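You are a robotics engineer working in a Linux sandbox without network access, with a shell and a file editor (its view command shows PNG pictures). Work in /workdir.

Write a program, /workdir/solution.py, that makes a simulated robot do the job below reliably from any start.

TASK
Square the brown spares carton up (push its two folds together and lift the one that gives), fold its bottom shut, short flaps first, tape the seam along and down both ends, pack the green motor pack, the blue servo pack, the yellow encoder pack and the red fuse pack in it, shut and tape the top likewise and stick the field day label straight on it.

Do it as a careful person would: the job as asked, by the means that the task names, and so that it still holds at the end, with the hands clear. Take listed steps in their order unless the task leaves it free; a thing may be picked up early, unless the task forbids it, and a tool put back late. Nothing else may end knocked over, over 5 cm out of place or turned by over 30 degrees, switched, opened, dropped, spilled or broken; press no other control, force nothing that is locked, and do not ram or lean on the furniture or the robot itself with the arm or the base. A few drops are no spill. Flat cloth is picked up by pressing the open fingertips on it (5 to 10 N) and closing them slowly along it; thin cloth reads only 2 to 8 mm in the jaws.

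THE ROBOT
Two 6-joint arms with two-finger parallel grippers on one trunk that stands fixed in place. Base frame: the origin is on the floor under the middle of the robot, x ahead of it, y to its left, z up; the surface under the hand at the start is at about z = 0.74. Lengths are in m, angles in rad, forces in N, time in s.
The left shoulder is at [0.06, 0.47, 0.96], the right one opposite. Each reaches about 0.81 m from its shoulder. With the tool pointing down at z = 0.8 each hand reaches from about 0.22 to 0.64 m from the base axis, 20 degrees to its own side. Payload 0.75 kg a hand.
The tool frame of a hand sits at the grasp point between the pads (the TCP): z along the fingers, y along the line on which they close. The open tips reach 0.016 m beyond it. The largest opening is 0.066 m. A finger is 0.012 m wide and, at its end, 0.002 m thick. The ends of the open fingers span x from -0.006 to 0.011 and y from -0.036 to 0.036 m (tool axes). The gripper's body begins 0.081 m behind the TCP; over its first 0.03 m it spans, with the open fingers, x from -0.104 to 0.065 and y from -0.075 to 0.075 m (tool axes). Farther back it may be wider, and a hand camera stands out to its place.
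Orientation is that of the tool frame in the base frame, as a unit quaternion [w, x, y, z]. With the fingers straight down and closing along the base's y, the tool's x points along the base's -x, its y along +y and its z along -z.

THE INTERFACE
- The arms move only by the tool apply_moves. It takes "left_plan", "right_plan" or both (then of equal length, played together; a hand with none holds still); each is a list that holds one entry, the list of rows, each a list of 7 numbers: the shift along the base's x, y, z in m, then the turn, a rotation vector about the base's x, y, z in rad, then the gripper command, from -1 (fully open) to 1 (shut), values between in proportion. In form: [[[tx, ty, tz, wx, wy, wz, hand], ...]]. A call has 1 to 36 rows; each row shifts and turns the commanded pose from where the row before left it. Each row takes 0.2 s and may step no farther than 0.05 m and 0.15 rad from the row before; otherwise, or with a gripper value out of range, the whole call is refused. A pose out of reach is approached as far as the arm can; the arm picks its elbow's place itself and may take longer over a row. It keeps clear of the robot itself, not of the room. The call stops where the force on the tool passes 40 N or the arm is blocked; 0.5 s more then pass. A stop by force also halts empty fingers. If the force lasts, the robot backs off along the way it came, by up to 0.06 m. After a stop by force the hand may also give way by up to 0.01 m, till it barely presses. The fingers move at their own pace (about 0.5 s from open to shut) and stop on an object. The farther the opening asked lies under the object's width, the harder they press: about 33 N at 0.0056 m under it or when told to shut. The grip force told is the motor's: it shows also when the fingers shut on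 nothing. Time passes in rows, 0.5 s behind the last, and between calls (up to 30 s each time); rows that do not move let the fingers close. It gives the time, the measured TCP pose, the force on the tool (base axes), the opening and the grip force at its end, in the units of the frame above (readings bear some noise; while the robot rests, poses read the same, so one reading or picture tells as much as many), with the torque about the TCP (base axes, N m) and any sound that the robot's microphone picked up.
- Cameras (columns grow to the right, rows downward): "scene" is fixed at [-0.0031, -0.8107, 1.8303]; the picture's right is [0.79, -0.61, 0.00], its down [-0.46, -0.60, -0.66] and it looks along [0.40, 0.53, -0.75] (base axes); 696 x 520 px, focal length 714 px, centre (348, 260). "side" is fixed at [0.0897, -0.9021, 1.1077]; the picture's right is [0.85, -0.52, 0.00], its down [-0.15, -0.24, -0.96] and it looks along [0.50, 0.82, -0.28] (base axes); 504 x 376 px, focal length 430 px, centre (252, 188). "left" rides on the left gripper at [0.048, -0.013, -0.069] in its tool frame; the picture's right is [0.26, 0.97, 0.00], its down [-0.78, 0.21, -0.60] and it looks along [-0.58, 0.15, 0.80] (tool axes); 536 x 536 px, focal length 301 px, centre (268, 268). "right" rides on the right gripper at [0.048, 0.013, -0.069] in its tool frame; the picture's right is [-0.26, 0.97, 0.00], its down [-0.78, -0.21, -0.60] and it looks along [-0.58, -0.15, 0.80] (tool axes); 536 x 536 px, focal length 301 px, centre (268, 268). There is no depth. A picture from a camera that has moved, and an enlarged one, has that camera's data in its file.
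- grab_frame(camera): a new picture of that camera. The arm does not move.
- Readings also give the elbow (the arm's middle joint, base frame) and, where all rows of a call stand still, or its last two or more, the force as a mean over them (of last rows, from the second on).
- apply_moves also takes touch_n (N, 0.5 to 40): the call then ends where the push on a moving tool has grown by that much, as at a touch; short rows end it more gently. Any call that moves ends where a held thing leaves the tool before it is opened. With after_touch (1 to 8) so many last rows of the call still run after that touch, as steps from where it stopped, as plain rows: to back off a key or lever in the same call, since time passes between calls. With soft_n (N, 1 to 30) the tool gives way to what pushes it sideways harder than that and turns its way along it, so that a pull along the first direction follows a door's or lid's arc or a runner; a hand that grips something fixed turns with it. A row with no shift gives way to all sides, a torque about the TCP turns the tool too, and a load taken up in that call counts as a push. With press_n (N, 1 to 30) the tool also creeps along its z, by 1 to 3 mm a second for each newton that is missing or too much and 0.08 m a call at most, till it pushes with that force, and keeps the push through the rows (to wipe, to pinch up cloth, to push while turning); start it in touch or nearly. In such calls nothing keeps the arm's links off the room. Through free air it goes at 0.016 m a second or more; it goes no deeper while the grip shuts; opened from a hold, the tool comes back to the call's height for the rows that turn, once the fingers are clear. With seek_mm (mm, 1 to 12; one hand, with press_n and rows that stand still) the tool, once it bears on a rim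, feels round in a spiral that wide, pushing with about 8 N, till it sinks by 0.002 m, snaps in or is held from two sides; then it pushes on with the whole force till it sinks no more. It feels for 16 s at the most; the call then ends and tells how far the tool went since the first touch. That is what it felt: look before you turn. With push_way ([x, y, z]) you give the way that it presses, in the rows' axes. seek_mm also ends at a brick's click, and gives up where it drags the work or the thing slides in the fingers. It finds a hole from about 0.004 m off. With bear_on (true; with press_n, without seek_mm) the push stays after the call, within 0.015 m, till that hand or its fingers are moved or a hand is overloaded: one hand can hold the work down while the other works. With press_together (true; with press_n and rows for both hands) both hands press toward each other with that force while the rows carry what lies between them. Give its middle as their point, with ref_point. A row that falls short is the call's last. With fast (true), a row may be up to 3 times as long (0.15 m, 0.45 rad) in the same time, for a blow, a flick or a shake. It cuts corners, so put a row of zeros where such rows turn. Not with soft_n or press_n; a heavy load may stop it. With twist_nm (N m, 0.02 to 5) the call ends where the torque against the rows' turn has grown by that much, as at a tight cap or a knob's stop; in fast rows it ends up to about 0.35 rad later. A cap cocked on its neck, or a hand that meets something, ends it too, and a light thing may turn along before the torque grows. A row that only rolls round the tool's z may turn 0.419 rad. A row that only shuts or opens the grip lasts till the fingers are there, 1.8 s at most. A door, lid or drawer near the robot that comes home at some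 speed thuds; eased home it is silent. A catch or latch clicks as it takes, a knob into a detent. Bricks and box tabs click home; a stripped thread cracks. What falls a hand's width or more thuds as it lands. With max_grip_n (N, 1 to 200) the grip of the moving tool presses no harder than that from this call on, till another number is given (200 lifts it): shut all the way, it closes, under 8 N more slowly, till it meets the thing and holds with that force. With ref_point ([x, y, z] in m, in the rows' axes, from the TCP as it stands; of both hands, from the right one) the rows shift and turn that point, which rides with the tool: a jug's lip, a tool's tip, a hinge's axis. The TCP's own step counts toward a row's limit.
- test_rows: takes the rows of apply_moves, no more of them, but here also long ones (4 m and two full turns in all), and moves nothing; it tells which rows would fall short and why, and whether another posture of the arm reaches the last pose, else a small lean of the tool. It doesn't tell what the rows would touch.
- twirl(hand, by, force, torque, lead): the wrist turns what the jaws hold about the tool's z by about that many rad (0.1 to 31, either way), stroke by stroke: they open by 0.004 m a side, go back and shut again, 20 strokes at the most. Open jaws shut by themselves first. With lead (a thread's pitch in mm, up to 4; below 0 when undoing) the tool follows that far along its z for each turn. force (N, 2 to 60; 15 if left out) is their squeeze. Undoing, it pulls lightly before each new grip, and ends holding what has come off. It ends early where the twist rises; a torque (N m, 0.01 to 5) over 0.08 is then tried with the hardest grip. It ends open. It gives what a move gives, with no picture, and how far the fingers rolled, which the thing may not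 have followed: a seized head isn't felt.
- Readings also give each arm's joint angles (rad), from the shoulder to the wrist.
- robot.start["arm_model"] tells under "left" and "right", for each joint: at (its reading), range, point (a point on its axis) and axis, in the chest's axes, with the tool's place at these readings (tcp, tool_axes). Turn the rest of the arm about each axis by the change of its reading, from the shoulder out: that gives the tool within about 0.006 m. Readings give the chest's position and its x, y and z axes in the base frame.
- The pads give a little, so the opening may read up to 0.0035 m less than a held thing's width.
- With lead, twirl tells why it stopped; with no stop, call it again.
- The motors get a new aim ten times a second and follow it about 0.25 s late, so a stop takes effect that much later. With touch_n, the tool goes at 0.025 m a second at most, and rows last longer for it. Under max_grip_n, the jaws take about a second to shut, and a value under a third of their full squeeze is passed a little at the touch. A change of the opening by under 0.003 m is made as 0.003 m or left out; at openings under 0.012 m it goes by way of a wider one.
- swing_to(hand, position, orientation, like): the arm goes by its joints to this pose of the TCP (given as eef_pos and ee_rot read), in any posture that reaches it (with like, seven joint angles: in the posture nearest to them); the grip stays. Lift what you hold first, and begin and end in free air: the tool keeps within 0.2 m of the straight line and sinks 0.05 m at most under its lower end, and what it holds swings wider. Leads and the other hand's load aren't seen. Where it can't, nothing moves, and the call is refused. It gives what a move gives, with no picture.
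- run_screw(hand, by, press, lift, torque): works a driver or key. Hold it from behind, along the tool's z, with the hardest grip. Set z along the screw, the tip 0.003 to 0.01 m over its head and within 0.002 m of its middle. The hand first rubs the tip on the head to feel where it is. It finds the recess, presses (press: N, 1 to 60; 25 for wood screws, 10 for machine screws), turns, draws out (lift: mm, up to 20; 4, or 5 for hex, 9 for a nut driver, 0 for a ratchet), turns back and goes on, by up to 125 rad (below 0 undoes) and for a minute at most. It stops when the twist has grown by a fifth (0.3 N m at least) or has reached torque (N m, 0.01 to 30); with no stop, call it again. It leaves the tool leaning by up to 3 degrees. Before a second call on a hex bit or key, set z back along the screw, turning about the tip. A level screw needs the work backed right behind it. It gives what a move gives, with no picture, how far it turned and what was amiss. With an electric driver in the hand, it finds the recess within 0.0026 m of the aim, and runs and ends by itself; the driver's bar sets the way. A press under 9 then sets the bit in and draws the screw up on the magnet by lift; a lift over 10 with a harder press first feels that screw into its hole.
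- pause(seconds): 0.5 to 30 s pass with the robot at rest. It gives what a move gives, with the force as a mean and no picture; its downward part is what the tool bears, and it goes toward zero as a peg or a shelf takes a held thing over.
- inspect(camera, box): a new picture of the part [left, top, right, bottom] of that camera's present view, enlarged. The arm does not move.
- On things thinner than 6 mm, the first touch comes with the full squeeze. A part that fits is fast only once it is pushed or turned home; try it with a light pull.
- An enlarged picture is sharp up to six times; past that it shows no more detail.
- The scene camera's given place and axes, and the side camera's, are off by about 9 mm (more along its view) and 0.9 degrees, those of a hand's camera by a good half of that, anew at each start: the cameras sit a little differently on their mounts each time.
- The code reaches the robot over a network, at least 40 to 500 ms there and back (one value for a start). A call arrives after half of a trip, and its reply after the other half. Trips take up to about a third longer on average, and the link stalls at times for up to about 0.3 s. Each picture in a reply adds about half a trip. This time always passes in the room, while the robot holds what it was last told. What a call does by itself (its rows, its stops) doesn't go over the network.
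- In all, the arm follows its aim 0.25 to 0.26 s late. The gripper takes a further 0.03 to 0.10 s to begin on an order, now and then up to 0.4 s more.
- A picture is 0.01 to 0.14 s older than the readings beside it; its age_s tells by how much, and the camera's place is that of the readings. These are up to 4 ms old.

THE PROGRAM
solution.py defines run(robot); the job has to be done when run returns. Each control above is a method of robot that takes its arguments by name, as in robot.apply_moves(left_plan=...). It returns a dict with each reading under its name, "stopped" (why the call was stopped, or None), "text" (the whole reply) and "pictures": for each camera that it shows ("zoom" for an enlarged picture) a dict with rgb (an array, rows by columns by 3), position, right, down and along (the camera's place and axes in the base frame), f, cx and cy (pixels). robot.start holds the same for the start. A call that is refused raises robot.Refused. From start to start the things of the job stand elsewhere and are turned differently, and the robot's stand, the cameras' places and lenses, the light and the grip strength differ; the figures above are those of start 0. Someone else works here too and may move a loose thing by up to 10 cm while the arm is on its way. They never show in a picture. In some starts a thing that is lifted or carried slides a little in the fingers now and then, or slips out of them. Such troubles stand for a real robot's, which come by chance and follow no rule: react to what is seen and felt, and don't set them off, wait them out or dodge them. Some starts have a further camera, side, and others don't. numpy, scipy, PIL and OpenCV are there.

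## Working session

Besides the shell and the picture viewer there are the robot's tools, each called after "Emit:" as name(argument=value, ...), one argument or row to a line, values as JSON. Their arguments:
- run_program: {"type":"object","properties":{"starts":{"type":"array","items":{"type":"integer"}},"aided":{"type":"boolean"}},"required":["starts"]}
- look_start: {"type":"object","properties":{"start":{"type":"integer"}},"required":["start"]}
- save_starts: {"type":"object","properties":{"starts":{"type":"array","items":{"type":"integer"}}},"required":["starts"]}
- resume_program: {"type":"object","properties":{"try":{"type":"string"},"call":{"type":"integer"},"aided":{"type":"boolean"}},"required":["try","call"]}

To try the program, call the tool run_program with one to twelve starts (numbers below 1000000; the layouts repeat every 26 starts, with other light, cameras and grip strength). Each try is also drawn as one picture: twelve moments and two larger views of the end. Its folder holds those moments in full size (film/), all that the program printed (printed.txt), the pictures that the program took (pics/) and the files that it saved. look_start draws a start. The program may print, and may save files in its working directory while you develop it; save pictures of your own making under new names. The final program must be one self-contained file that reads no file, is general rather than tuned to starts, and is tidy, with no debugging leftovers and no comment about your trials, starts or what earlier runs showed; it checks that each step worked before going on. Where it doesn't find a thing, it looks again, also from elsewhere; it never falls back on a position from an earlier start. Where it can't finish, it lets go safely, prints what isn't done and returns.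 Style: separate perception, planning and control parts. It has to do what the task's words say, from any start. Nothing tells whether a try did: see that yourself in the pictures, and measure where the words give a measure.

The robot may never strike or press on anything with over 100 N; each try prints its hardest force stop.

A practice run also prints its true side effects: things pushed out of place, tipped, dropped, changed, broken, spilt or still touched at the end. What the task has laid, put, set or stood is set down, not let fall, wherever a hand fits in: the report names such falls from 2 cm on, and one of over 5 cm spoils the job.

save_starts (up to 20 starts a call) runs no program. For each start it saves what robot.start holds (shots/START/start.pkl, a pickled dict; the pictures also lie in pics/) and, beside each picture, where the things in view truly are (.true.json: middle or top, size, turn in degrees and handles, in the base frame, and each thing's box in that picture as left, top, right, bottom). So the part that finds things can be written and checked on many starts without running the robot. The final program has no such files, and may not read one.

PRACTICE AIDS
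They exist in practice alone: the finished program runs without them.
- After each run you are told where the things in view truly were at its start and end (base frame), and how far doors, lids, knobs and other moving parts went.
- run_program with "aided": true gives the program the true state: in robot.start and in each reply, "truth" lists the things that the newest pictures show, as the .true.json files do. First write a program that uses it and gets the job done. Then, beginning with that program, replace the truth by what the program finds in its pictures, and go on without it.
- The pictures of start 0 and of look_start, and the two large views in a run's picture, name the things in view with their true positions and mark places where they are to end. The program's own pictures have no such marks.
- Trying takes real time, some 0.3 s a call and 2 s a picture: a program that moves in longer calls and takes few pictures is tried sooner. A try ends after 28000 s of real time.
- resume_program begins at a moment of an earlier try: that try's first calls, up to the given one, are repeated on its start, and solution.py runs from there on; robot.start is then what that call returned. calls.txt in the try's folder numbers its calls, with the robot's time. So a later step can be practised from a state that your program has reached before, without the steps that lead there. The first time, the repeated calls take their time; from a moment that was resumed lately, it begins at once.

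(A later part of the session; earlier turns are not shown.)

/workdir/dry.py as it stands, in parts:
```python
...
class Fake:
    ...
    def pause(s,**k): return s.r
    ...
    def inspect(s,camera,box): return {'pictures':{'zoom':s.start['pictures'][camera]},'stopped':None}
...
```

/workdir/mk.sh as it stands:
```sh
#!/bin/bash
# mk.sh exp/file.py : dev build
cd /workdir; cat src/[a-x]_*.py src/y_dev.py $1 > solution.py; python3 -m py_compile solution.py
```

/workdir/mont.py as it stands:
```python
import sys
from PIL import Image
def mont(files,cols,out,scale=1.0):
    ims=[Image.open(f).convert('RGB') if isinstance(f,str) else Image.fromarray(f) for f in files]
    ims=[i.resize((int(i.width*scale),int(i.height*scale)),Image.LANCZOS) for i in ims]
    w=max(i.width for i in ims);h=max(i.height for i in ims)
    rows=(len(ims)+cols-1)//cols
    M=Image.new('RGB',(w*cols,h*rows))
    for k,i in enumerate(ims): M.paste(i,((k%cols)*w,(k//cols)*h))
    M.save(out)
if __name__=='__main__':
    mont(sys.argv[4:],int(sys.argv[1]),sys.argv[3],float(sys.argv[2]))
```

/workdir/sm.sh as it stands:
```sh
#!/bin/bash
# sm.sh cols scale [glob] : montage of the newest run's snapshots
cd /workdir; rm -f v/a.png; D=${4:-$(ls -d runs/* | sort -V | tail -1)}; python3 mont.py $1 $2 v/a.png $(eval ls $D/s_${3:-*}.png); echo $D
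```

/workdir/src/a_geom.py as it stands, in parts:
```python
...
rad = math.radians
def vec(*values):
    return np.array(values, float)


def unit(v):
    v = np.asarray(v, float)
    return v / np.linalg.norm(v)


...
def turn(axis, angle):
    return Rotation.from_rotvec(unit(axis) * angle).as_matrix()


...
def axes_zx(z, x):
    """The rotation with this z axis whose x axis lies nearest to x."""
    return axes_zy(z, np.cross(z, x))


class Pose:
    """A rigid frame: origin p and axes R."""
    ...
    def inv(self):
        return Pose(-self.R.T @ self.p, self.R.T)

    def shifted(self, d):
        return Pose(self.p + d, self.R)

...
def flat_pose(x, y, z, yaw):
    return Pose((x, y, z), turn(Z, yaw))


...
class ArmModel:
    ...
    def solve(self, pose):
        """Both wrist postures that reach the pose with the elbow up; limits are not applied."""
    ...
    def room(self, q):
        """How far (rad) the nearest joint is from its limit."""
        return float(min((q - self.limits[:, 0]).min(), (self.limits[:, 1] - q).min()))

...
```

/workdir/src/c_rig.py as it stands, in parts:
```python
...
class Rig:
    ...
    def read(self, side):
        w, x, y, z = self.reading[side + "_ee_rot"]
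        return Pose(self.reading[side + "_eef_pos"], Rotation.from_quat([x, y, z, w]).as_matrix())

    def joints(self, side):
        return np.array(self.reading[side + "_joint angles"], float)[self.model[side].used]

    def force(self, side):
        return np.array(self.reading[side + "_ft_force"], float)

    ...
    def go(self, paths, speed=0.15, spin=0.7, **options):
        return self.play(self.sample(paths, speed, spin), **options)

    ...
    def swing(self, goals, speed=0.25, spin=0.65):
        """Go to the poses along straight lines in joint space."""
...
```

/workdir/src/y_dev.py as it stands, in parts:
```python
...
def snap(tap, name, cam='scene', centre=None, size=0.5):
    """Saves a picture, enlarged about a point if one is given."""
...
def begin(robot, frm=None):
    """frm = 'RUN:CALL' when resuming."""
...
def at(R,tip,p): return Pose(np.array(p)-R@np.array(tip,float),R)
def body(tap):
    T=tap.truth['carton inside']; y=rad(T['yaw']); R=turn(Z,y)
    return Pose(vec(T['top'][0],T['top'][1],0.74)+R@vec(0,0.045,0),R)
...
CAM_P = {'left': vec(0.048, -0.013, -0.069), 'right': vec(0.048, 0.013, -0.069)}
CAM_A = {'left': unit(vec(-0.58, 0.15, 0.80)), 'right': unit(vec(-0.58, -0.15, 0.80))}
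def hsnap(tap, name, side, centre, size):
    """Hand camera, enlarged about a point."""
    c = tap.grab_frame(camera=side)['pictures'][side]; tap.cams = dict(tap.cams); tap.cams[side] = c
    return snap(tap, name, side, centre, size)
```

View /workdir/v/a.png

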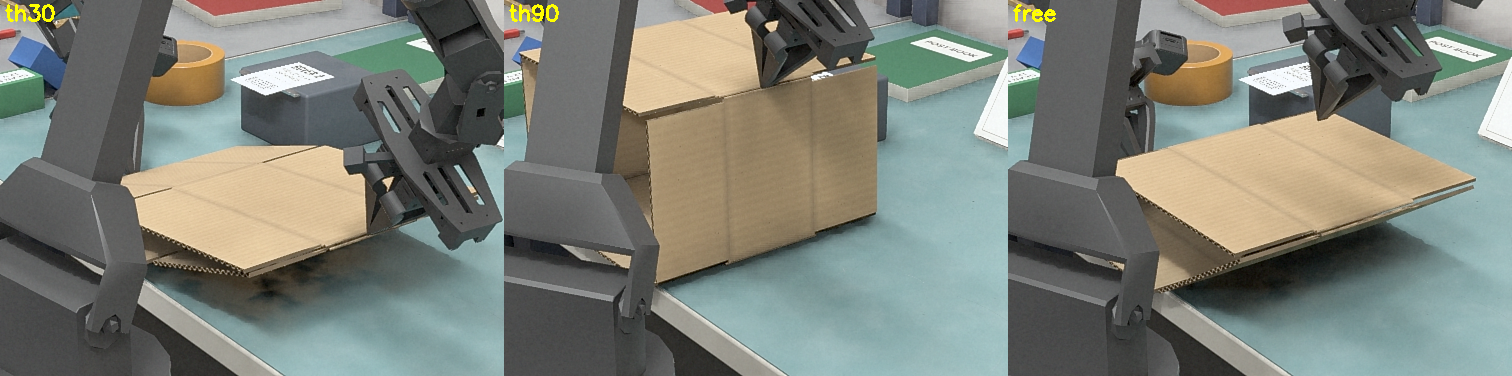

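```bash
cd /workdir && cat > exp/e13.py <<'E'
def run(robot):
    tap,rig=begin(robot,'021:80'); tip=vec(0,0,0.016); dry=robot.start.get('dry')
    B=body(tap); e=B.R[:,0]; ang=lambda: tap.truth['carton left wall']['now']
    def st(tag):
        print(tag,(B.inv()(rig.read('right')(tip))*1000).round(),rig.force('right').round(),ang(),tap.truth['carton inside']['top'],tap.truth['carton inside']['yaw'],tap.n)
    RR=rig.aim['right'].R
    def Rr(th,dr=0,dx=0):
        t=rad(th); return at(RR,tip,B((0.110+dx+(0.15+dr)*math.cos(t),0,0.007+(0.15+dr)*math.sin(t))))
    rig.go({'right':Rr(88,-0.008)},speed=0.03); st('press')
    a=rig.aim['left']; rig.go({'left':[a.shifted(-e*0.02+Z*0.03),a.shifted(-e*0.14+Z*0.12)]}); st('left away')
    for top in (115,130,145,160):
        t0=88 if dry or top==115 else ang()
        if top>115:
            B=B if dry else body(tap); rig.go({'right':[Rr(t0,0.03,-0.01),Rr(t0,-0.008,-0.01)]},speed=0.06); st('on')
        dx=0 if top==115 else -0.01
        rig.go({'right':[Rr(t,-0.008,dx) for t in np.linspace(t0,top,6)[1:]]},speed=0.06); st(top)
        snap(tap,'th%d'%top,'side',B((0.0,0,0.07)),0.45)
        rig.go({'right':[Rr(t,-0.008,dx) for t in np.linspace(top,90,6)[1:]]},speed=0.06); st('back')
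        rig.go({'right':Rr(90,0.03,dx)},speed=0.06); st('free'); tap.pause(seconds=2); st('2s')
E
./mk.sh exp/e13.py && python3 dry.py 021:80
```

```text
dry ok, t=152
```

Emit:
resume_program(
  try="021_start25",
  call=80,
  aided=true,
)

```text
start 25: the program ran to its end; ended at 178 s after 25 calls; force stops 1, the hardest at 40 N; side effects: none; picture: runs/022_start25/film.png
truly, at the start (base frame, m): green motor pack middle [0.439, 0.077, 0.76], turned -136.0 degrees; brown spares carton inside top [0.475, -0.175, 0.818], turned -90.0 degrees; blue servo pack middle [0.533, 0.196, 0.757], turned -100.0 degrees; yellow encoder pack middle [0.448, 0.231, 0.759], turned -25.0 degrees; red fuse pack middle [0.541, 0.092, 0.752], turned -51.0 degrees; field day label middle [0.625, 0.07, 0.815], turned -90.0 degrees; brown spares carton left bottom flap middle [0.435, -0.14, 0.748], turned to 0.0 degrees (shut 90.0, open 0.0); brown spares carton front bottom flap middle [0.431, -0.175, 0.742], turned to 0.0 degrees (shut 90.0, open 0.0); brown spares carton left wall middle [0.52, -0.14, 0.748], turned to 2.0 degrees (shut 90.0, open 0.0); brown spares carton back bottom flap middle [0.431, -0.325, 0.751], turned to 0.0 degrees (shut 90.0, open 0.0); brown spares carton right bottom flap middle [0.435, -0.36, 0.744], turned to -0.0 degrees (shut 90.0, open 0.0); brown spares carton back wall middle [0.52, -0.325, 0.751], turned to 178.0 degrees (shut 90.0, open 0.0); brown spares carton left top flap middle [0.605, -0.14, 0.748], turned to 0.0 degrees (shut 90.0, open 0.0); brown spares carton front top flap middle [0.609, -0.175, 0.742], turned to 0.0 degrees (shut 90.0, open 0.0); brown spares carton right wall middle [0.52, -0.36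, 0.744], turned to 2.0 degrees (shut 90.0, open 0.0)
truly, at the end (base frame, m): brown spares carton middle [0.429, 0.029, 0.742], turned -87.0 degrees; green motor pack middle [0.42, 0.34, 0.76], turned -177.0 degrees; brown spares carton inside top [0.384, 0.027, 0.818], turned -87.0 degrees; blue servo pack middle [0.498, 0.378, 0.774], turned -173.0 degrees; yellow encoder pack middle [0.402, 0.409, 0.759], turned 1.0 degrees; red fuse pack middle [0.516, 0.284, 0.752], turned 6.0 degrees; field day label middle [0.625, 0.07, 0.815], turned -90.0 degrees; brown spares carton back wall middle [0.435, -0.104, 0.815], turned to 152.3 degrees (shut 90.0, open 0.0); brown spares carton back bottom flap middle [0.346, -0.108, 0.815], turned to 0.0 degrees (shut 90.0, open 0.0); brown spares carton back top flap middle [0.524, -0.1, 0.815], turned to 0.0 degrees (shut 90.0, open 0.0); brown spares carton right wall middle [0.437, -0.149, 0.777], turned to 27.7 degrees (shut 90.0, open 0.0); brown spares carton left wall middle [0.427, 0.073, 0.78], turned to 27.7 degrees (shut 90.0, open 0.0); brown spares carton left top flap middle [0.512, 0.077, 0.78], turned to 0.0 degrees (shut 90.0, open 0.0); brown spares carton right bottom flap middle [0.352, -0.152, 0.777], turned to -0.0 degrees (shut 90.0, open 0.0); brown spares carton right top flap middle [0.522, -0.144, 0.777], turned to -0.0 degrees (shut 90.0, open 0.0); brown spares carton left bottom flap middle [0.342, 0.069, 0.78], turned to 0.0 degrees (shut 90.0, open 0.0)
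truly, parts that move: brown spares carton left bottom flap turns from 90 (shut) to 0 (open) degrees: 0 at the start, 0 to 0 on the way, 0 at the end; brown spares carton front bottom flap turns from 90 (shut) to 0 (open) degrees: 0 at the start, 0 to 0.3 on the way, 0.3 at the end; brown spares carton left wall turns from 90 (shut) to 0 (open) degrees: 2 at the start, 2 to 91.6 on the way, 27.7 at the end; brown spares carton back bottom flap turns from 90 (shut) to 0 (open) degrees: 0 at the start, 0 to 0 on the way, 0 at the end; brown spares carton right bottom flap turns from 90 (shut) to 0 (open) degrees: -0 at the start, -0 to -0 on the way, -0 at the end; brown spares carton back wall turns from 90 (shut) to 0 (open) degrees: 178 at the start, 88.4 to 178 on the way, 152.3 at the end; brown spares carton left top flap turns from 90 (shut) to 0 (open) degrees: 0 at the start, 0 to 0 on the way, 0 at the end; brown spares carton front top flap turns from 90 (shut) to 0 (open) degrees: 0 at the start, 0 to 0.2 on the way, 0.2 at the end
press [119.   5. 151.] [0. 0. 2.] 88.4 [0.403, -0.035, 0.82] -89.0 81
left away [118.   4. 150.] [-0.  0.  2.] 34.1 [0.385, 0.026, 0.818] -88.0 82
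115 [ 55.   2. 134.] [-4. -2.  1.] 34.1 [0.385, 0.026, 0.818] -88.0 83
back [112.   1. 139.] [ 5.  4. -1.] 34.1 [0.385, 0.026, 0.818] -88.0 85
free [112.   1. 172.] [ 0. -0. -2.] 34.1 [0.385, 0.026, 0.818] -88.0 86
2s [112.   1. 172.] [ 0. -0. -2.] 34.1 [0.385, 0.026, 0.818] -88.0 87
on [221.   0.  87.] [-3. -1.  1.] 33.7 [0.385, 0.026, 0.818] -88.0 88
130 [ 12.   1. 114.] [-4. -5. -0.] 33.6 [0.385, 0.026, 0.818] -88.0 89
back [101.   2. 137.] [5. 5. 0.] 33.6 [0.385, 0.026, 0.818] -88.0 91
free [102.   0. 171.] [ 1. -0. -2.] 33.6 [0.385, 0.026, 0.818] -88.0 92
2s [102.   0. 171.] [ 1. -0. -2.] 33.6 [0.385, 0.026, 0.818] -88.0 93
on [222.  -1.  86.] [-3. -2.  1.] 33.2 [0.385, 0.026, 0.818] -88.0 94
145 [-12.  -0.  84.] [-5. -5.  1.] 33.1 [0.385, 0.026, 0.818] -88.0 95
back [102.   0. 136.] [ 5.  4. -1.] 33.1 [0.385, 0.026, 0.818] -88.0 97
free [103.  -2. 171.] [ 1.  0. -3.] 33.1 [0.385, 0.026, 0.818] -88.0 98
2s [103.  -2. 171.] [ 1.  0. -3.] 33.1 [0.385, 0.026, 0.818] -88.0 99
on [222.  -3.  85.] [-3. -2.  1.] 32.7 [0.385, 0.027, 0.818] -88.0 100
160 [-27.   0.  53.] [-4. -5.  2.] 30.7 [0.385, 0.027, 0.818] -88.0 101
back [101.  -1. 137.] [ 4.  5. -1.] 27.7 [0.384, 0.027, 0.818] -87.0 103
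free [101.  -2. 170.] [-0.  0. -3.] 27.7 [0.384, 0.027, 0.818] -87.0 104
2s [101.  -2. 170.] [-0.  0. -3.] 27.7 [0.384, 0.027, 0.818] -87.0 105
```

```bash
cd /workdir && ./sm.sh 4 0.8
```

```text
runs/022_start25
```

View /workdir/v/a.png

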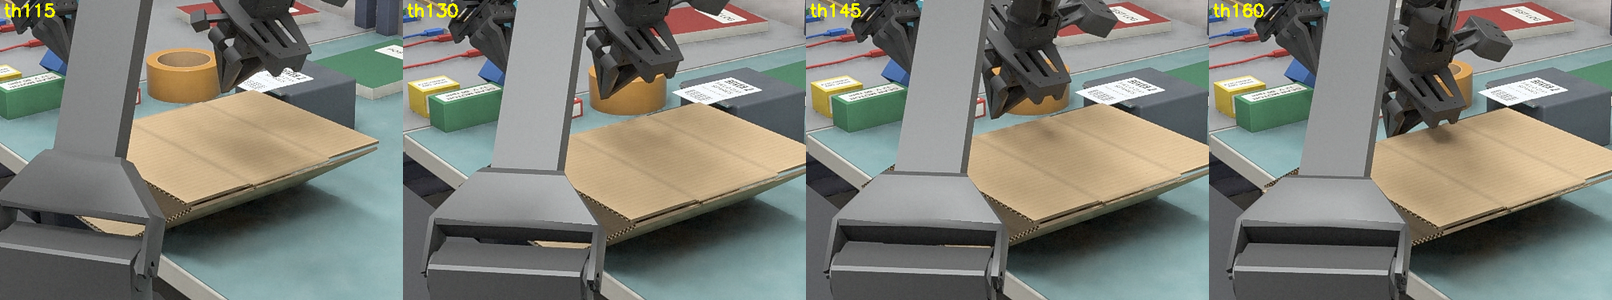

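```bash
cd /workdir && cat > exp/e13.py <<'E'
def run(robot):
    tap,rig=begin(robot,'021:80'); tip=vec(0,0,0.016); dry=robot.start.get('dry')
    B=body(tap); e=B.R[:,0]; ang=lambda: tap.truth['carton right wall']['now']
    def st(tag):
        print(tag,(B.inv()(rig.read('right')(tip))*1000).round(),rig.force('right').round(),ang(),tap.truth['carton inside']['top'],tap.truth['carton inside']['yaw'],tap.n)
    RR=rig.aim['right'].R; print(rig.aim['right'](tip),B.inv()(rig.aim['right'](tip)))
    def Rr(th,dr=0,dx=0):
        t=rad(th); return at(RR,tip,B((0.104+dx+(0.15+dr)*math.cos(t),0,0.005+(0.15+dr)*math.sin(t))))
    rig.go({'right':rig.aim['right'].shifted(-Z*0.014-e*0.006)},speed=0.03); st('press')
    a=rig.aim['left']; rig.go({'left':[a.shifted(-e*0.02+Z*0.03),a.shifted(-e*0.16+Z*0.12)]}); st('left away')
    for top in (120,135,150,165):
        t0=93 if dry or top==120 else ang()
        if top>120:
            B=B if dry else body(tap)
            if t0<65: break
            rig.go({'right':[Rr(t0,0.03,-0.01),Rr(t0,-0.008,-0.01)]},speed=0.06); st('on')
        dx=0 if top==120 else -0.01
        rig.go({'right':[Rr(t,-0.012,dx) for t in np.linspace(t0,top,6)[1:]]},speed=0.06); st(top)
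        snap(tap,'th%d'%top,'side',B((0.0,0,0.07)),0.45)
        rig.go({'right':[Rr(t,-0.012,dx) for t in np.linspace(top,90,6)[1:]]},speed=0.06); st('back')
        rig.go({'right':Rr(90,0.03,dx)},speed=0.06); st('free'); tap.pause(seconds=2); st('2s')
E
./mk.sh exp/e13.py && python3 dry.py 021:80
```

```text
dry ok, t=153
```

Emit:
resume_program(
  try="021_start25",
  call=80,
  aided=true,
)

```text
start 25: the program ran to its end; ended at 128 s after 7 calls; force stops 0; side effects: none; picture: runs/023_start25/film.png
truly, at the start (base frame, m): green motor pack middle [0.439, 0.077, 0.76], turned -136.0 degrees; brown spares carton inside top [0.475, -0.175, 0.818], turned -90.0 degrees; blue servo pack middle [0.533, 0.196, 0.757], turned -100.0 degrees; yellow encoder pack middle [0.448, 0.231, 0.759], turned -25.0 degrees; red fuse pack middle [0.541, 0.092, 0.752], turned -51.0 degrees; field day label middle [0.625, 0.07, 0.815], turned -90.0 degrees; brown spares carton left bottom flap middle [0.435, -0.14, 0.748], turned to 0.0 degrees (shut 90.0, open 0.0); brown spares carton front bottom flap middle [0.431, -0.175, 0.742], turned to 0.0 degrees (shut 90.0, open 0.0); brown spares carton left wall middle [0.52, -0.14, 0.748], turned to 2.0 degrees (shut 90.0, open 0.0); brown spares carton back bottom flap middle [0.431, -0.325, 0.751], turned to 0.0 degrees (shut 90.0, open 0.0); brown spares carton right bottom flap middle [0.435, -0.36, 0.744], turned to -0.0 degrees (shut 90.0, open 0.0); brown spares carton back wall middle [0.52, -0.325, 0.751], turned to 178.0 degrees (shut 90.0, open 0.0); brown spares carton left top flap middle [0.605, -0.14, 0.748], turned to 0.0 degrees (shut 90.0, open 0.0); brown spares carton front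 top flap middle [0.609, -0.175, 0.742], turned to 0.0 degrees (shut 90.0, open 0.0); brown spares carton right wall middle [0.52, -0.36, 0.744], turned to 2.0 degrees (shut 90.0, open 0.0)
truly, at the end (base frame, m): brown spares carton middle [0.445, -0.031, 0.742], turned -90.0 degrees; green motor pack middle [0.42, 0.34, 0.76], turned -177.0 degrees; brown spares carton inside top [0.4, -0.031, 0.818], turned -90.0 degrees; blue servo pack middle [0.498, 0.378, 0.774], turned -173.0 degrees; yellow encoder pack middle [0.402, 0.409, 0.759], turned 1.0 degrees; red fuse pack middle [0.516, 0.284, 0.752], turned 6.0 degrees; field day label middle [0.625, 0.07, 0.815], turned -90.0 degrees; brown spares carton back wall middle [0.445, -0.104, 0.877], turned to 118.9 degrees (shut 90.0, open 0.0); brown spares carton back top flap middle [0.534, -0.103, 0.877], turned to 0.0 degrees (shut 90.0, open 0.0); brown spares carton back bottom flap middle [0.357, -0.104, 0.877], turned to 0.0 degrees (shut 90.0, open 0.0); brown spares carton right wall middle [0.446, -0.179, 0.808], turned to 61.1 degrees (shut 90.0, open 0.0); brown spares carton right top flap middle [0.531, -0.179, 0.808], turned to -0.0 degrees (shut 90.0, open 0.0); brown spares carton right bottom flap middle [0.361, -0.179, 0.808], turned to -0.0 degrees (shut 90.0, open 0.0); brown spares carton left wall middle [0.445, 0.044, 0.81], turned to 61.1 degrees (shut 90.0, open 0.0); parcel tape roll middle [0.63, 0.28, 0.764], turned 90.0 degrees; brown spares carton left bottom flap middle [0.36, 0.044, 0.81], turned to 0.0 degrees (shut 90.0, open 0.0)
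truly, parts that move: brown spares carton left bottom flap turns from 90 (shut) to 0 (open) degrees: 0 at the start, 0 to 0 on the way, 0 at the end; brown spares carton front bottom flap turns from 90 (shut) to 0 (open) degrees: 0 at the start, 0 to 0 on the way, 0 at the end; brown spares carton left wall turns from 90 (shut) to 0 (open) degrees: 2 at the start, 2 to 121.7 on the way, 61.1 at the end; brown spares carton back bottom flap turns from 90 (shut) to 0 (open) degrees: 0 at the start, 0 to 0 on the way, 0 at the end; brown spares carton right bottom flap turns from 90 (shut) to 0 (open) degrees: -0 at the start, -0 to -0 on the way, -0 at the end; brown spares carton back wall turns from 90 (shut) to 0 (open) degrees: 178 at the start, 58.3 to 178 on the way, 118.9 at the end; brown spares carton left top flap turns from 90 (shut) to 0 (open) degrees: 0 at the start, 0 to 0 on the way, 0 at the end; brown spares carton front top flap turns from 90 (shut) to 0 (open) degrees: 0 at the start, 0 to 0 on the way, 0 at the end
[ 0.4385 -0.1335  0.8958] [ 0.1005 -0.0055  0.1558]
press [106.   3. 148.] [-7. -8. 11.] 94.3 [0.401, -0.037, 0.82] -89.0 81
left away [101.   3. 148.] [-2. -3.  7.] 95.9 [0.401, -0.037, 0.818] -89.0 82
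120 [ 38.   1. 128.] [-4. -2.  4.] 121.7 [0.401, -0.037, 0.818] -89.0 83
back [ 99.   2. 148.] [2. 3. 9.] 96.7 [0.401, -0.037, 0.818] -89.0 85
free [108.   2. 170.] [ 1. -0. -3.] 62.3 [0.4, -0.031, 0.818] -90.0 86
2s [108.   2. 170.] [ 1. -0. -3.] 61.1 [0.4, -0.031, 0.818] -90.0 87
```

```bash
cd /workdir && ./sm.sh 4 0.8
```

```text
runs/023_start25
```

View /workdir/v/a.png

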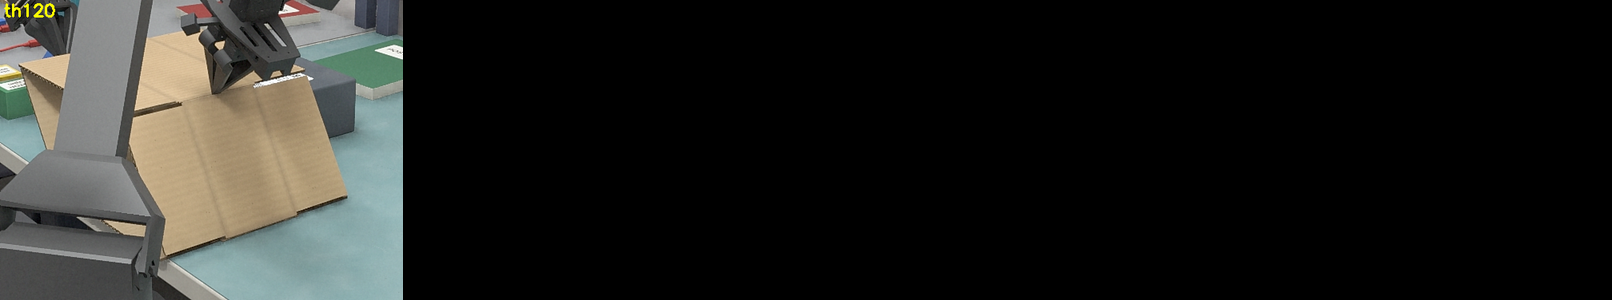

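```bash
cd /workdir && sed -i 's/for top in (120,135,150,165)/for top in (148,160,170)/; s/top==120/top==148/g; s/top>120/top>148/' exp/e13.py && ./mk.sh exp/e13.py && python3 dry.py 021:80
```

```text
dry ok, t=149
```

Emit:
resume_program(
  try="021_start25",
  call=80,
  aided=true,
)

```text
start 25: the program ran to its end; ended at 160 s after 19 calls; force stops 2, the hardest at 40 N; side effects: none; picture: runs/024_start25/film.png
truly, at the start (base frame, m): green motor pack middle [0.439, 0.077, 0.76], turned -136.0 degrees; brown spares carton inside top [0.475, -0.175, 0.818], turned -90.0 degrees; blue servo pack middle [0.533, 0.196, 0.757], turned -100.0 degrees; yellow encoder pack middle [0.448, 0.231, 0.759], turned -25.0 degrees; red fuse pack middle [0.541, 0.092, 0.752], turned -51.0 degrees; field day label middle [0.625, 0.07, 0.815], turned -90.0 degrees; brown spares carton left bottom flap middle [0.435, -0.14, 0.748], turned to 0.0 degrees (shut 90.0, open 0.0); brown spares carton front bottom flap middle [0.431, -0.175, 0.742], turned to 0.0 degrees (shut 90.0, open 0.0); brown spares carton left wall middle [0.52, -0.14, 0.748], turned to 2.0 degrees (shut 90.0, open 0.0); brown spares carton back bottom flap middle [0.431, -0.325, 0.751], turned to 0.0 degrees (shut 90.0, open 0.0); brown spares carton right bottom flap middle [0.435, -0.36, 0.744], turned to -0.0 degrees (shut 90.0, open 0.0); brown spares carton back wall middle [0.52, -0.325, 0.751], turned to 178.0 degrees (shut 90.0, open 0.0); brown spares carton left top flap middle [0.605, -0.14, 0.748], turned to 0.0 degrees (shut 90.0, open 0.0); brown spares carton front top flap middle [0.609, -0.175, 0.742], turned to 0.0 degrees (shut 90.0, open 0.0);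 brown spares carton right wall middle [0.52, -0.36, 0.744], turned to 2.0 degrees (shut 90.0, open 0.0)
truly, at the end (base frame, m): brown spares carton middle [0.428, -0.095, 0.742], turned -92.0 degrees; green motor pack middle [0.42, 0.34, 0.76], turned -177.0 degrees; brown spares carton inside top [0.383, -0.094, 0.818], turned -92.0 degrees; blue servo pack middle [0.498, 0.378, 0.774], turned -173.0 degrees; yellow encoder pack middle [0.402, 0.409, 0.759], turned 1.0 degrees; field day label middle [0.625, 0.07, 0.815], turned -90.0 degrees; brown spares carton back wall middle [0.428, -0.089, 0.895], turned to 87.9 degrees (shut 90.0, open 0.0); brown spares carton right wall middle [0.423, -0.204, 0.819], turned to 92.1 degrees (shut 90.0, open 0.0); brown spares carton back top flap middle [0.517, -0.093, 0.895], turned to 0.0 degrees (shut 90.0, open 0.0); brown spares carton back bottom flap middle [0.339, -0.086, 0.895], turned to 0.0 degrees (shut 90.0, open 0.0); brown spares carton right top flap middle [0.508, -0.207, 0.819], turned to -0.0 degrees (shut 90.0, open 0.0); brown spares carton right bottom flap middle [0.339, -0.201, 0.819], turned to -0.0 degrees (shut 90.0, open 0.0); parcel tape roll middle [0.63, 0.28, 0.764], turned 90.0 degrees; brown spares carton left wall middle [0.432, 0.019, 0.819], turned to 92.1 degrees (shut 90.0, open 0.0); brown spares carton front top flap middle [0.516, -0.099, 0.742], turned to 0.1 degrees (shut 90.0, open 0.0); brown spares carton front bottom flap middle [0.339, -0.092, 0.742], turned to 0.1 degrees (shut 90.0, open 0.0)
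truly, parts that move: brown spares carton left bottom flap turns from 90 (shut) to 0 (open) degrees: 0 at the start, 0 to 0 on the way, -0 at the end; brown spares carton front bottom flap turns from 90 (shut) to 0 (open) degrees: 0 at the start, 0 to 0.1 on the way, 0.1 at the end; brown spares carton left wall turns from 90 (shut) to 0 (open) degrees: 2 at the start, 2 to 135 on the way, 92.1 at the end; brown spares carton back bottom flap turns from 90 (shut) to 0 (open) degrees: 0 at the start, 0 to 0 on the way, 0 at the end; brown spares carton right bottom flap turns from 90 (shut) to 0 (open) degrees: -0 at the start, -0 to -0 on the way, -0 at the end; brown spares carton back wall turns from 90 (shut) to 0 (open) degrees: 178 at the start, 45 to 178 on the way, 87.9 at the end; brown spares carton left top flap turns from 90 (shut) to 0 (open) degrees: 0 at the start, 0 to 0 on the way, 0 at the end; brown spares carton front top flap turns from 90 (shut) to 0 (open) degrees: 0 at the start, 0 to 0.1 on the way, 0.1 at the end
[ 0.4385 -0.1335  0.8958] [ 0.1005 -0.0055  0.1558]
press [106.   3. 148.] [-7. -8. 11.] 94.3 [0.401, -0.037, 0.82] -89.0 81
left away [101.   3. 148.] [-2. -3.  7.] 95.9 [0.401, -0.037, 0.818] -89.0 82
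148 [ -6.  16. 106.] [-6. -9. 22.] 135.0 [0.406, -0.02, 0.818] -91.0 83
back [ 97.   0. 145.] [3. 4. 7.] 103.9 [0.392, -0.052, 0.818] -92.0 85
free [107.   1. 170.] [-1.  0. -3.] 84.4 [0.392, -0.051, 0.818] -92.0 86
2s [107.   1. 170.] [-1.  0. -3.] 82.9 [0.392, -0.051, 0.818] -92.0 87
on [113.   5. 152.] [-1. -1.  5.] 83.5 [0.392, -0.051, 0.818] -92.0 88
160 [-40.  23. 108.] [ 0. -0.  4.] 135.0 [0.412, -0.022, 0.818] -93.0 89
back [ 86.  -1. 150.] [2. 4. 7.] 100.5 [0.387, -0.068, 0.818] -92.0 91
free [ 95.  -2. 178.] [ 1. -0. -2.] 90.6 [0.387, -0.068, 0.818] -92.0 92
2s [ 95.  -2. 178.] [ 1. -0. -2.] 90.4 [0.387, -0.068, 0.818] -92.0 93
on [ 91.   1. 158.] [1. 0. 2.] 90.4 [0.387, -0.068, 0.818] -92.0 94
170 [-49.  21. 108.] [3. 3. 3.] 135.0 [0.409, -0.035, 0.818] -93.0 95
back [ 88.  -2. 150.] [0. 3. 4.] 100.6 [0.383, -0.094, 0.819] -92.0 97
free [ 98.  -3. 180.] [ 0.  0. -2.] 92.3 [0.383, -0.094, 0.818] -92.0 98
2s [ 98.  -3. 180.] [ 0.  0. -2.] 92.1 [0.383, -0.094, 0.818] -92.0 99
```

```bash
cd /workdir && cat > exp/e14.py <<'E'
def look(side,eye,target,hint):
    """tool pose that puts the camera at eye looking at target, tool z nearest to hint"""
    a=unit(np.array(target)-eye); A=axes_zx(CAM_A[side],Z); W=axes_zx(a,hint); R=W@A.T
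    return Pose(eye-R@CAM_P[side],R)
def run(robot):
    tap,rig=begin(robot,'024:99'); dry=robot.start.get('dry')
    rig.go({'right':rig.aim['right'].shifted(Z*0.05)})
    G=flat_pose(0.544,-0.566,0.74,rad(10))
    for i,(eye,tg,hint) in enumerate((((0.0,0,0.28),(0.0,0,0.0),(-1,0,0)),((0.10,-0.02,0.19),(0.11,-0.02,0.03),(-1,0,0)),((0.07,0.13,0.14),(0.12,-0.02,0.03),(0,0,-1)),((0.03,-0.17,0.14),(0.11,-0.03,0.03),(0,0,-1)),((-0.13,0.12,0.14),(-0.05,0,0.03),(0,0,-1)))):
        P=look('right',G(eye),G(tg),G.R@vec(*hint))
        rig.swing({'right':P}); snap(tap,'g%d'%i,'right'); print(tap.n, {k:v for k,v in tap.truth.items() if 'gun' in k} if i==0 else '')
        if i in (1,2,3): tap.inspect(camera='right',box=[168,168,368,368])
E
./mk.sh exp/e14.py && python3 dry.py 024:99
```

```text
Traceback (most recent call last):
  File "/workdir/dry.py", line 48, in <module>
    with contextlib.redirect_stdout(buf if len(sys.argv)<3 else sys.stdout): G['run'](f)
  File "/workdir/solution.py", line 445, in run
    rig.swing({'right':P}); snap(tap,'g%d'%i,'right'); print(tap.n, {k:v for k,v in tap.truth.items() if 'gun' in k} if i==0 else '')
  File "/workdir/solution.py", line 295, in swing
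    ends = {s: (self.model[s].follow([self.aim[s]], self.joints(s))[0], self.posture(s, g))
  File "/workdir/solution.py", line 290, in posture
    raise Trouble("a pose of the %s arm is out of reach" % side)
<run_path>.Trouble: a pose of the right arm is out of reach
```

```bash
cd /workdir && cat >> src/y_dev.py <<'E'


def dev_look(rig, side, eye, target, floor=0.80):
    """The reachable tool pose that puts the camera at eye looking at target, with the hand highest."""
    a = unit(np.array(target) - eye); A = axes_zx(CAM_A[side], Z); best = None; now = rig.joints(side); m = rig.model[side]
    for k in range(36):
        R = turn(a, rad(10 * k)) @ axes_zx(a, vec(1, 0.1, 0.01)) @ A.T; P = Pose(eye - R @ CAM_P[side], R)
        low = P(np.array([[0, .036, .016], [0, -.036, .016], [-.104, 0, -.1], [0, .075, -.08], [0, -.075, -.08], [-.104, 0, -.15], [0, 0, -.22]]))[:, 2].min()
        for q in m.solve(P):
            if m.room(q) > 0.1 and q[4] > 0.1 and low > floor:
                c = np.abs(q - now).max()
                if best is None or c < best[0]: best = c, P
    return best[1]
E
python3 - <<'E'
s=open('/workdir/exp/e14.py').read()
s=s[s.index('def run'):].replace("look('right',G(eye),G(tg),G.R@vec(*hint))","dev_look(rig,'right',G(eye),G(tg),0.82)").replace(",0.14)",",0.16)")
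open('/workdir/exp/e14.py','w').write(s)
E
./mk.sh exp/e14.py && python3 dry.py 024:99
```

```text
dry ok, t=177
```

Emit:
resume_program(
  try="024_start25",
  call=99,
  aided=true,
)

```text
start 25: the program ran to its end; ended at 178 s after 14 calls; force stops 2, the hardest at 40 N; side effects: none; picture: runs/025_start25/film.png
truly, at the start (base frame, m): green motor pack middle [0.439, 0.077, 0.76], turned -136.0 degrees; brown spares carton inside top [0.475, -0.175, 0.818], turned -90.0 degrees; blue servo pack middle [0.533, 0.196, 0.757], turned -100.0 degrees; yellow encoder pack middle [0.448, 0.231, 0.759], turned -25.0 degrees; red fuse pack middle [0.541, 0.092, 0.752], turned -51.0 degrees; field day label middle [0.625, 0.07, 0.815], turned -90.0 degrees; brown spares carton left bottom flap middle [0.435, -0.14, 0.748], turned to 0.0 degrees (shut 90.0, open 0.0); brown spares carton front bottom flap middle [0.431, -0.175, 0.742], turned to 0.0 degrees (shut 90.0, open 0.0); brown spares carton left wall middle [0.52, -0.14, 0.748], turned to 2.0 degrees (shut 90.0, open 0.0); brown spares carton back bottom flap middle [0.431, -0.325, 0.751], turned to 0.0 degrees (shut 90.0, open 0.0); brown spares carton right bottom flap middle [0.435, -0.36, 0.744], turned to -0.0 degrees (shut 90.0, open 0.0); brown spares carton back wall middle [0.52, -0.325, 0.751], turned to 178.0 degrees (shut 90.0, open 0.0); brown spares carton left top flap middle [0.605, -0.14, 0.748], turned to 0.0 degrees (shut 90.0, open 0.0); brown spares carton front top flap middle [0.609, -0.175, 0.742], turned to 0.0 degrees (shut 90.0, open 0.0); brown spares carton right wall middle [0.52, -0.36, 0.744], turned to 2.0 degrees (shut 90.0, open 0.0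)
truly, at the end (base frame, m): brown spares carton middle [0.428, -0.095, 0.742], turned -92.0 degrees; green motor pack middle [0.42, 0.34, 0.76], turned -177.0 degrees; blue servo pack middle [0.498, 0.378, 0.774], turned -173.0 degrees; yellow encoder pack middle [0.402, 0.409, 0.759], turned 1.0 degrees; red fuse pack middle [0.516, 0.284, 0.752], turned 6.0 degrees; field day label middle [0.625, 0.07, 0.815], turned -90.0 degrees; red tape gun middle [0.544, -0.566, 0.769], turned 10.0 degrees; parcel tape roll middle [0.63, 0.28, 0.764], turned 90.0 degrees; brown spares carton left wall middle [0.432, 0.019, 0.819], turned to 92.1 degrees (shut 90.0, open 0.0); brown spares carton left bottom flap middle [0.347, 0.023, 0.819], turned to -0.0 degrees (shut 90.0, open 0.0); brown spares carton left top flap middle [0.517, 0.016, 0.819], turned to -0.0 degrees (shut 90.0, open 0.0); parcel tape roll middle [0.47, -0.77, 0.764], turned 90.0 degrees; label feeder middle [0.661, 0.07, 0.777], turned -90.0 degrees; brown spares carton right wall middle [0.423, -0.204, 0.819], turned to 92.1 degrees (shut 90.0, open 0.0); brown spares carton right top flap middle [0.508, -0.207, 0.819], turned to -0.0 degrees (shut 90.0, open 0.0); brown spares carton right bottom flap middle [0.339, -0.201, 0.819], turned to -0.0 degrees (shut 90.0, open 0.0)
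truly, parts that move: brown spares carton left bottom flap turns from 90 (shut) to 0 (open) degrees: 0 at the start, 0 to 0 on the way, -0 at the end; brown spares carton front bottom flap turns from 90 (shut) to 0 (open) degrees: 0 at the start, 0 to 0.1 on the way, 0.1 at the end; brown spares carton left wall turns from 90 (shut) to 0 (open) degrees: 2 at the start, 2 to 135 on the way, 92.1 at the end; brown spares carton back bottom flap turns from 90 (shut) to 0 (open) degrees: 0 at the start, 0 to 0 on the way, 0 at the end; brown spares carton right bottom flap turns from 90 (shut) to 0 (open) degrees: -0 at the start, -0 to -0 on the way, -0 at the end; brown spares carton back wall turns from 90 (shut) to 0 (open) degrees: 178 at the start, 45 to 178 on the way, 87.9 at the end; brown spares carton left top flap turns from 90 (shut) to 0 (open) degrees: 0 at the start, 0 to 0 on the way, -0 at the end; brown spares carton front top flap turns from 90 (shut) to 0 (open) degrees: 0 at the start, 0 to 0.1 on the way, 0.1 at the end
102 {'red tape gun': {'name': 'red tape gun', 'centre': [0.544, -0.566, 0.769], 'size': [0.307, 0.125, 0.058], 'yaw': 10.0, 'tilt': 0, 'foot_top_z': [0.74, 0.798], 'handles': [[0.455, -0.599, 0.769]]}}
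104 
107 
110 
113
```

```bash
cd /workdir && D=$(ls -d runs/* | sort -V | tail -1); ls $D/pics | grep png | tail -9; python3 mont.py 4 0.9 v/a.png $D/s_*.png $(ls $D/pics/*zoom*.png | tail -3)
```

```text
131_right.png
134_right.png
135_zoom.png
137_right.png
138_zoom.png
140_right.png
141_zoom.png
144_right.png
```

View /workdir/v/a.png

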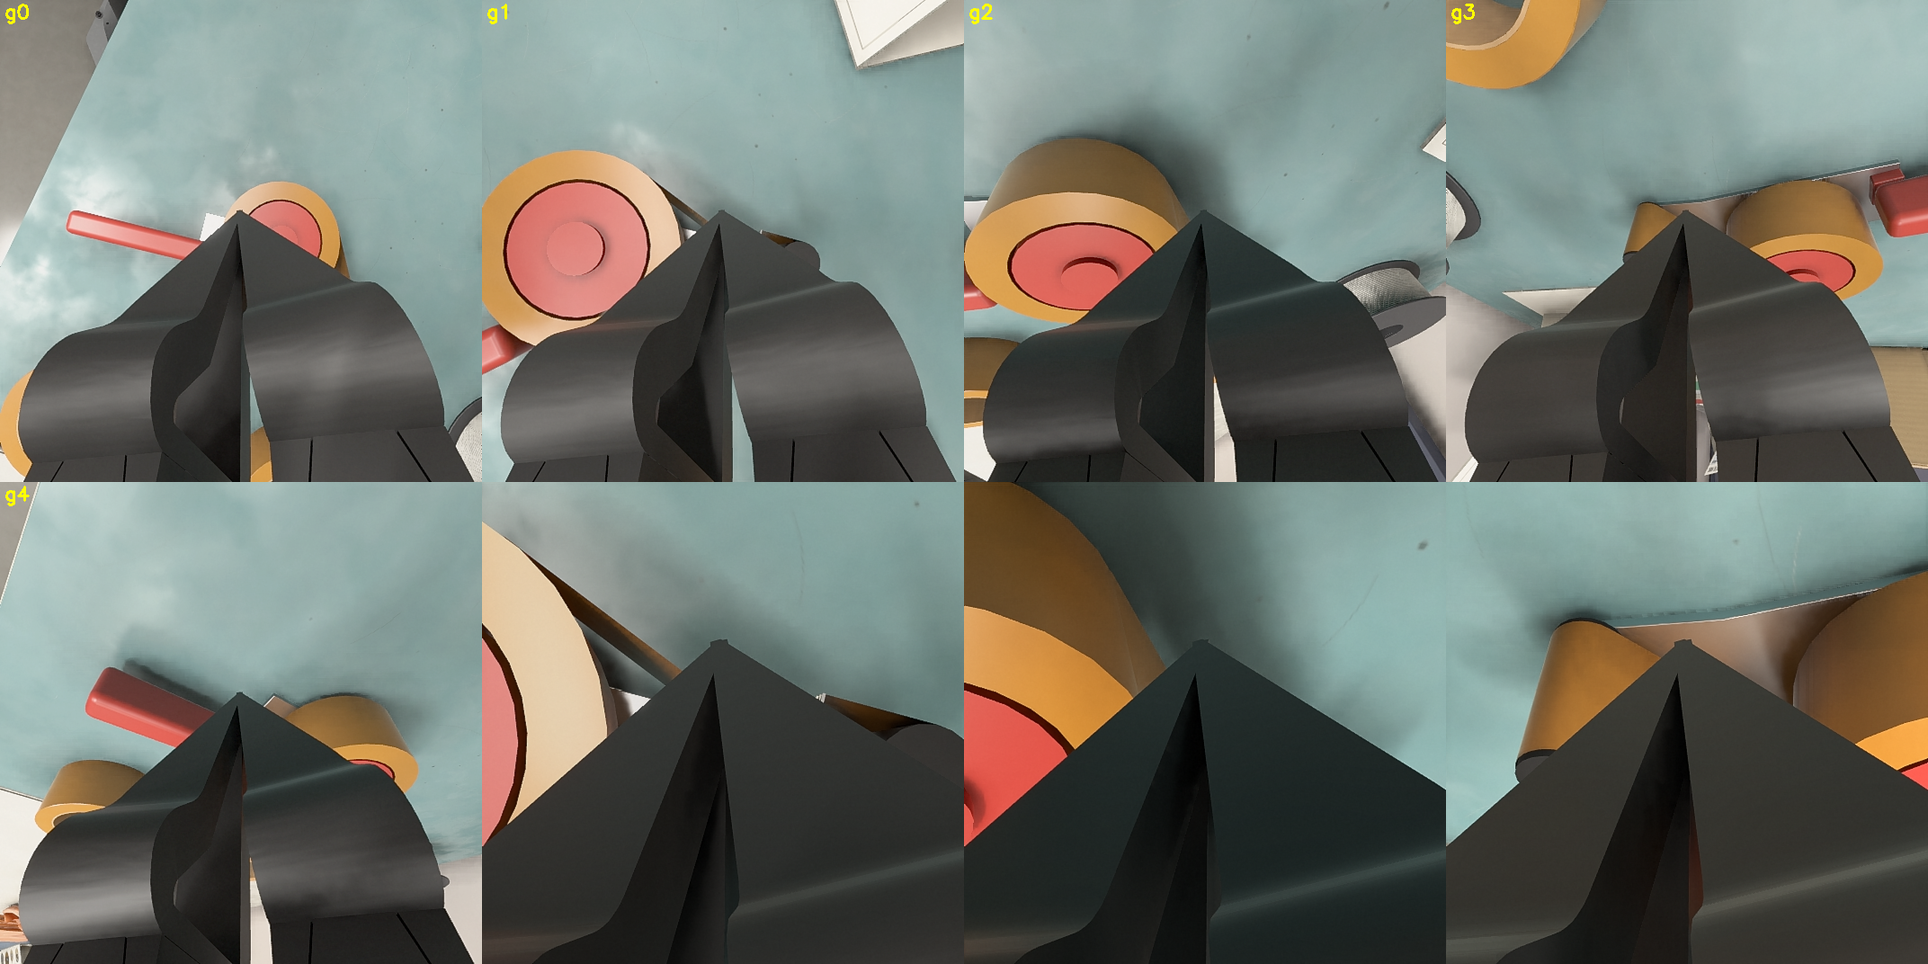

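```bash
cd /workdir && python3 - <<'E'
s=open('src/y_dev.py').read()
s=s.replace("A = axes_zx(CAM_A[side], Z); best","A = axes_zx(vec(-0.25, CAM_A[side][1] * 0.3, 0.97), X); best")
open('src/y_dev.py','w').write(s)
E
cat > exp/e14.py <<'E'
def run(robot):
    tap,rig=begin(robot,'024:99'); dry=robot.start.get('dry'); rig.jaws['right']=-1
    rig.go({'right':rig.aim['right'].shifted(Z*0.05)})
    G=flat_pose(0.544,-0.566,0.74,rad(10))
    for i,(eye,tg) in enumerate((((-0.03,0,0.30),(0.0,0,0.0)),((0.09,-0.03,0.19),(0.11,-0.03,0.03)),((0.07,0.11,0.17),(0.11,-0.02,0.03)),((0.03,-0.15,0.17),(0.11,-0.03,0.03)))):
        P=dev_look(rig,'right',G(eye),G(tg),0.82)
        rig.swing({'right':P})
        if i==0: snap(tap,'g%d'%i,'right')
        else: hsnap(tap,'g%d'%i,'right',G(tg),0.14)
E
./mk.sh exp/e14.py && python3 dry.py 024:99
```

```text
dry ok, t=172
```

Emit:
resume_program(
  try="024_start25",
  call=99,
  aided=true,
)

```text
start 25: the program ran to its end; ended at 173 s after 12 calls; force stops 0; side effects: none; picture: runs/026_start25/film.png
truly, at the start (base frame, m): green motor pack middle [0.439, 0.077, 0.76], turned -136.0 degrees; brown spares carton inside top [0.475, -0.175, 0.818], turned -90.0 degrees; blue servo pack middle [0.533, 0.196, 0.757], turned -100.0 degrees; yellow encoder pack middle [0.448, 0.231, 0.759], turned -25.0 degrees; red fuse pack middle [0.541, 0.092, 0.752], turned -51.0 degrees; field day label middle [0.625, 0.07, 0.815], turned -90.0 degrees; brown spares carton left bottom flap middle [0.435, -0.14, 0.748], turned to 0.0 degrees (shut 90.0, open 0.0); brown spares carton front bottom flap middle [0.431, -0.175, 0.742], turned to 0.0 degrees (shut 90.0, open 0.0); brown spares carton left wall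 middle [0.52, -0.14, 0.748], turned to 2.0 degrees (shut 90.0, open 0.0); brown spares carton back bottom flap middle [0.431, -0.325, 0.751], turned to 0.0 degrees (shut 90.0, open 0.0); brown spares carton right bottom flap middle [0.435, -0.36, 0.744], turned to -0.0 degrees (shut 90.0, open 0.0); brown spares carton back wall middle [0.52, -0.325, 0.751], turned to 178.0 degrees (shut 90.0, open 0.0); brown spares carton left top flap middle [0.605, -0.14, 0.748], turned to 0.0 degrees (shut 90.0, open 0.0); brown spares carton front top flap middle [0.609, -0.175, 0.742], turned to 0.0 degrees (shut 90.0, open 0.0); brown spares carton right wall middle [0.52, -0.36, 0.744], turned to 2.0 degrees (shut 90.0, open 0.0)
truly, at the end (base frame, m): brown spares carton middle [0.428, -0.095, 0.742], turned -92.0 degrees; green motor pack middle [0.42, 0.34, 0.76], turned -177.0 degrees; blue servo pack middle [0.498, 0.378, 0.774], turned -173.0 degrees; yellow encoder pack middle [0.402, 0.409, 0.759], turned 1.0 degrees; red fuse pack middle [0.516, 0.284, 0.752], turned 6.0 degrees; field day label middle [0.625, 0.07, 0.815], turned -90.0 degrees; red tape gun middle [0.544, -0.566, 0.769], turned 10.0 degrees; parcel tape roll middle [0.63, 0.28, 0.764], turned 90.0 degrees; brown spares carton left wall middle [0.432, 0.019, 0.819], turned to 92.1 degrees (shut 90.0, open 0.0); parcel tape roll middle [0.47, -0.77, 0.764], turned 90.0 degrees; brown spares carton left bottom flap middle [0.347, 0.023, 0.819], turned to -0.0 degrees (shut 90.0, open 0.0); brown spares carton left top flap middle [0.517, 0.016, 0.819], turned to -0.0 degrees (shut 90.0, open 0.0); label feeder middle [0.661, 0.07, 0.777], turned -90.0 degrees; white filament spool middle [0.93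, -0.67, 0.768], turned 90.0 degrees; brown spares carton back wall middle [0.428, -0.089, 0.895], turned to 87.9 degrees (shut 90.0, open 0.0); brown spares carton back bottom flap middle [0.339, -0.086, 0.895], turned to 0.0 degrees (shut 90.0, open 0.0)
truly, parts that move: brown spares carton left bottom flap turns from 90 (shut) to 0 (open) degrees: 0 at the start, 0 to 0 on the way, -0 at the end; brown spares carton front bottom flap turns from 90 (shut) to 0 (open) degrees: 0 at the start, 0 to 0.1 on the way, 0.1 at the end; brown spares carton left wall turns from 90 (shut) to 0 (open) degrees: 2 at the start, 2 to 92.1 on the way, 92.1 at the end; brown spares carton back bottom flap turns from 90 (shut) to 0 (open) degrees: 0 at the start, 0 to 0 on the way, 0 at the end; brown spares carton right bottom flap turns from 90 (shut) to 0 (open) degrees: -0 at the start, -0 to -0 on the way, -0 at the end; brown spares carton back wall turns from 90 (shut) to 0 (open) degrees: 178 at the start, 87.9 to 178 on the way, 87.9 at the end; brown spares carton left top flap turns from 90 (shut) to 0 (open) degrees: 0 at the start, 0 to 0 on the way, -0 at the end; brown spares carton front top flap turns from 90 (shut) to 0 (open) degrees: 0 at the start, 0 to 0.1 on the way, 0.1 at the end
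```

```bash
cd /workdir && ./sm.sh 2 1.2
```

```text
runs/026_start25
```

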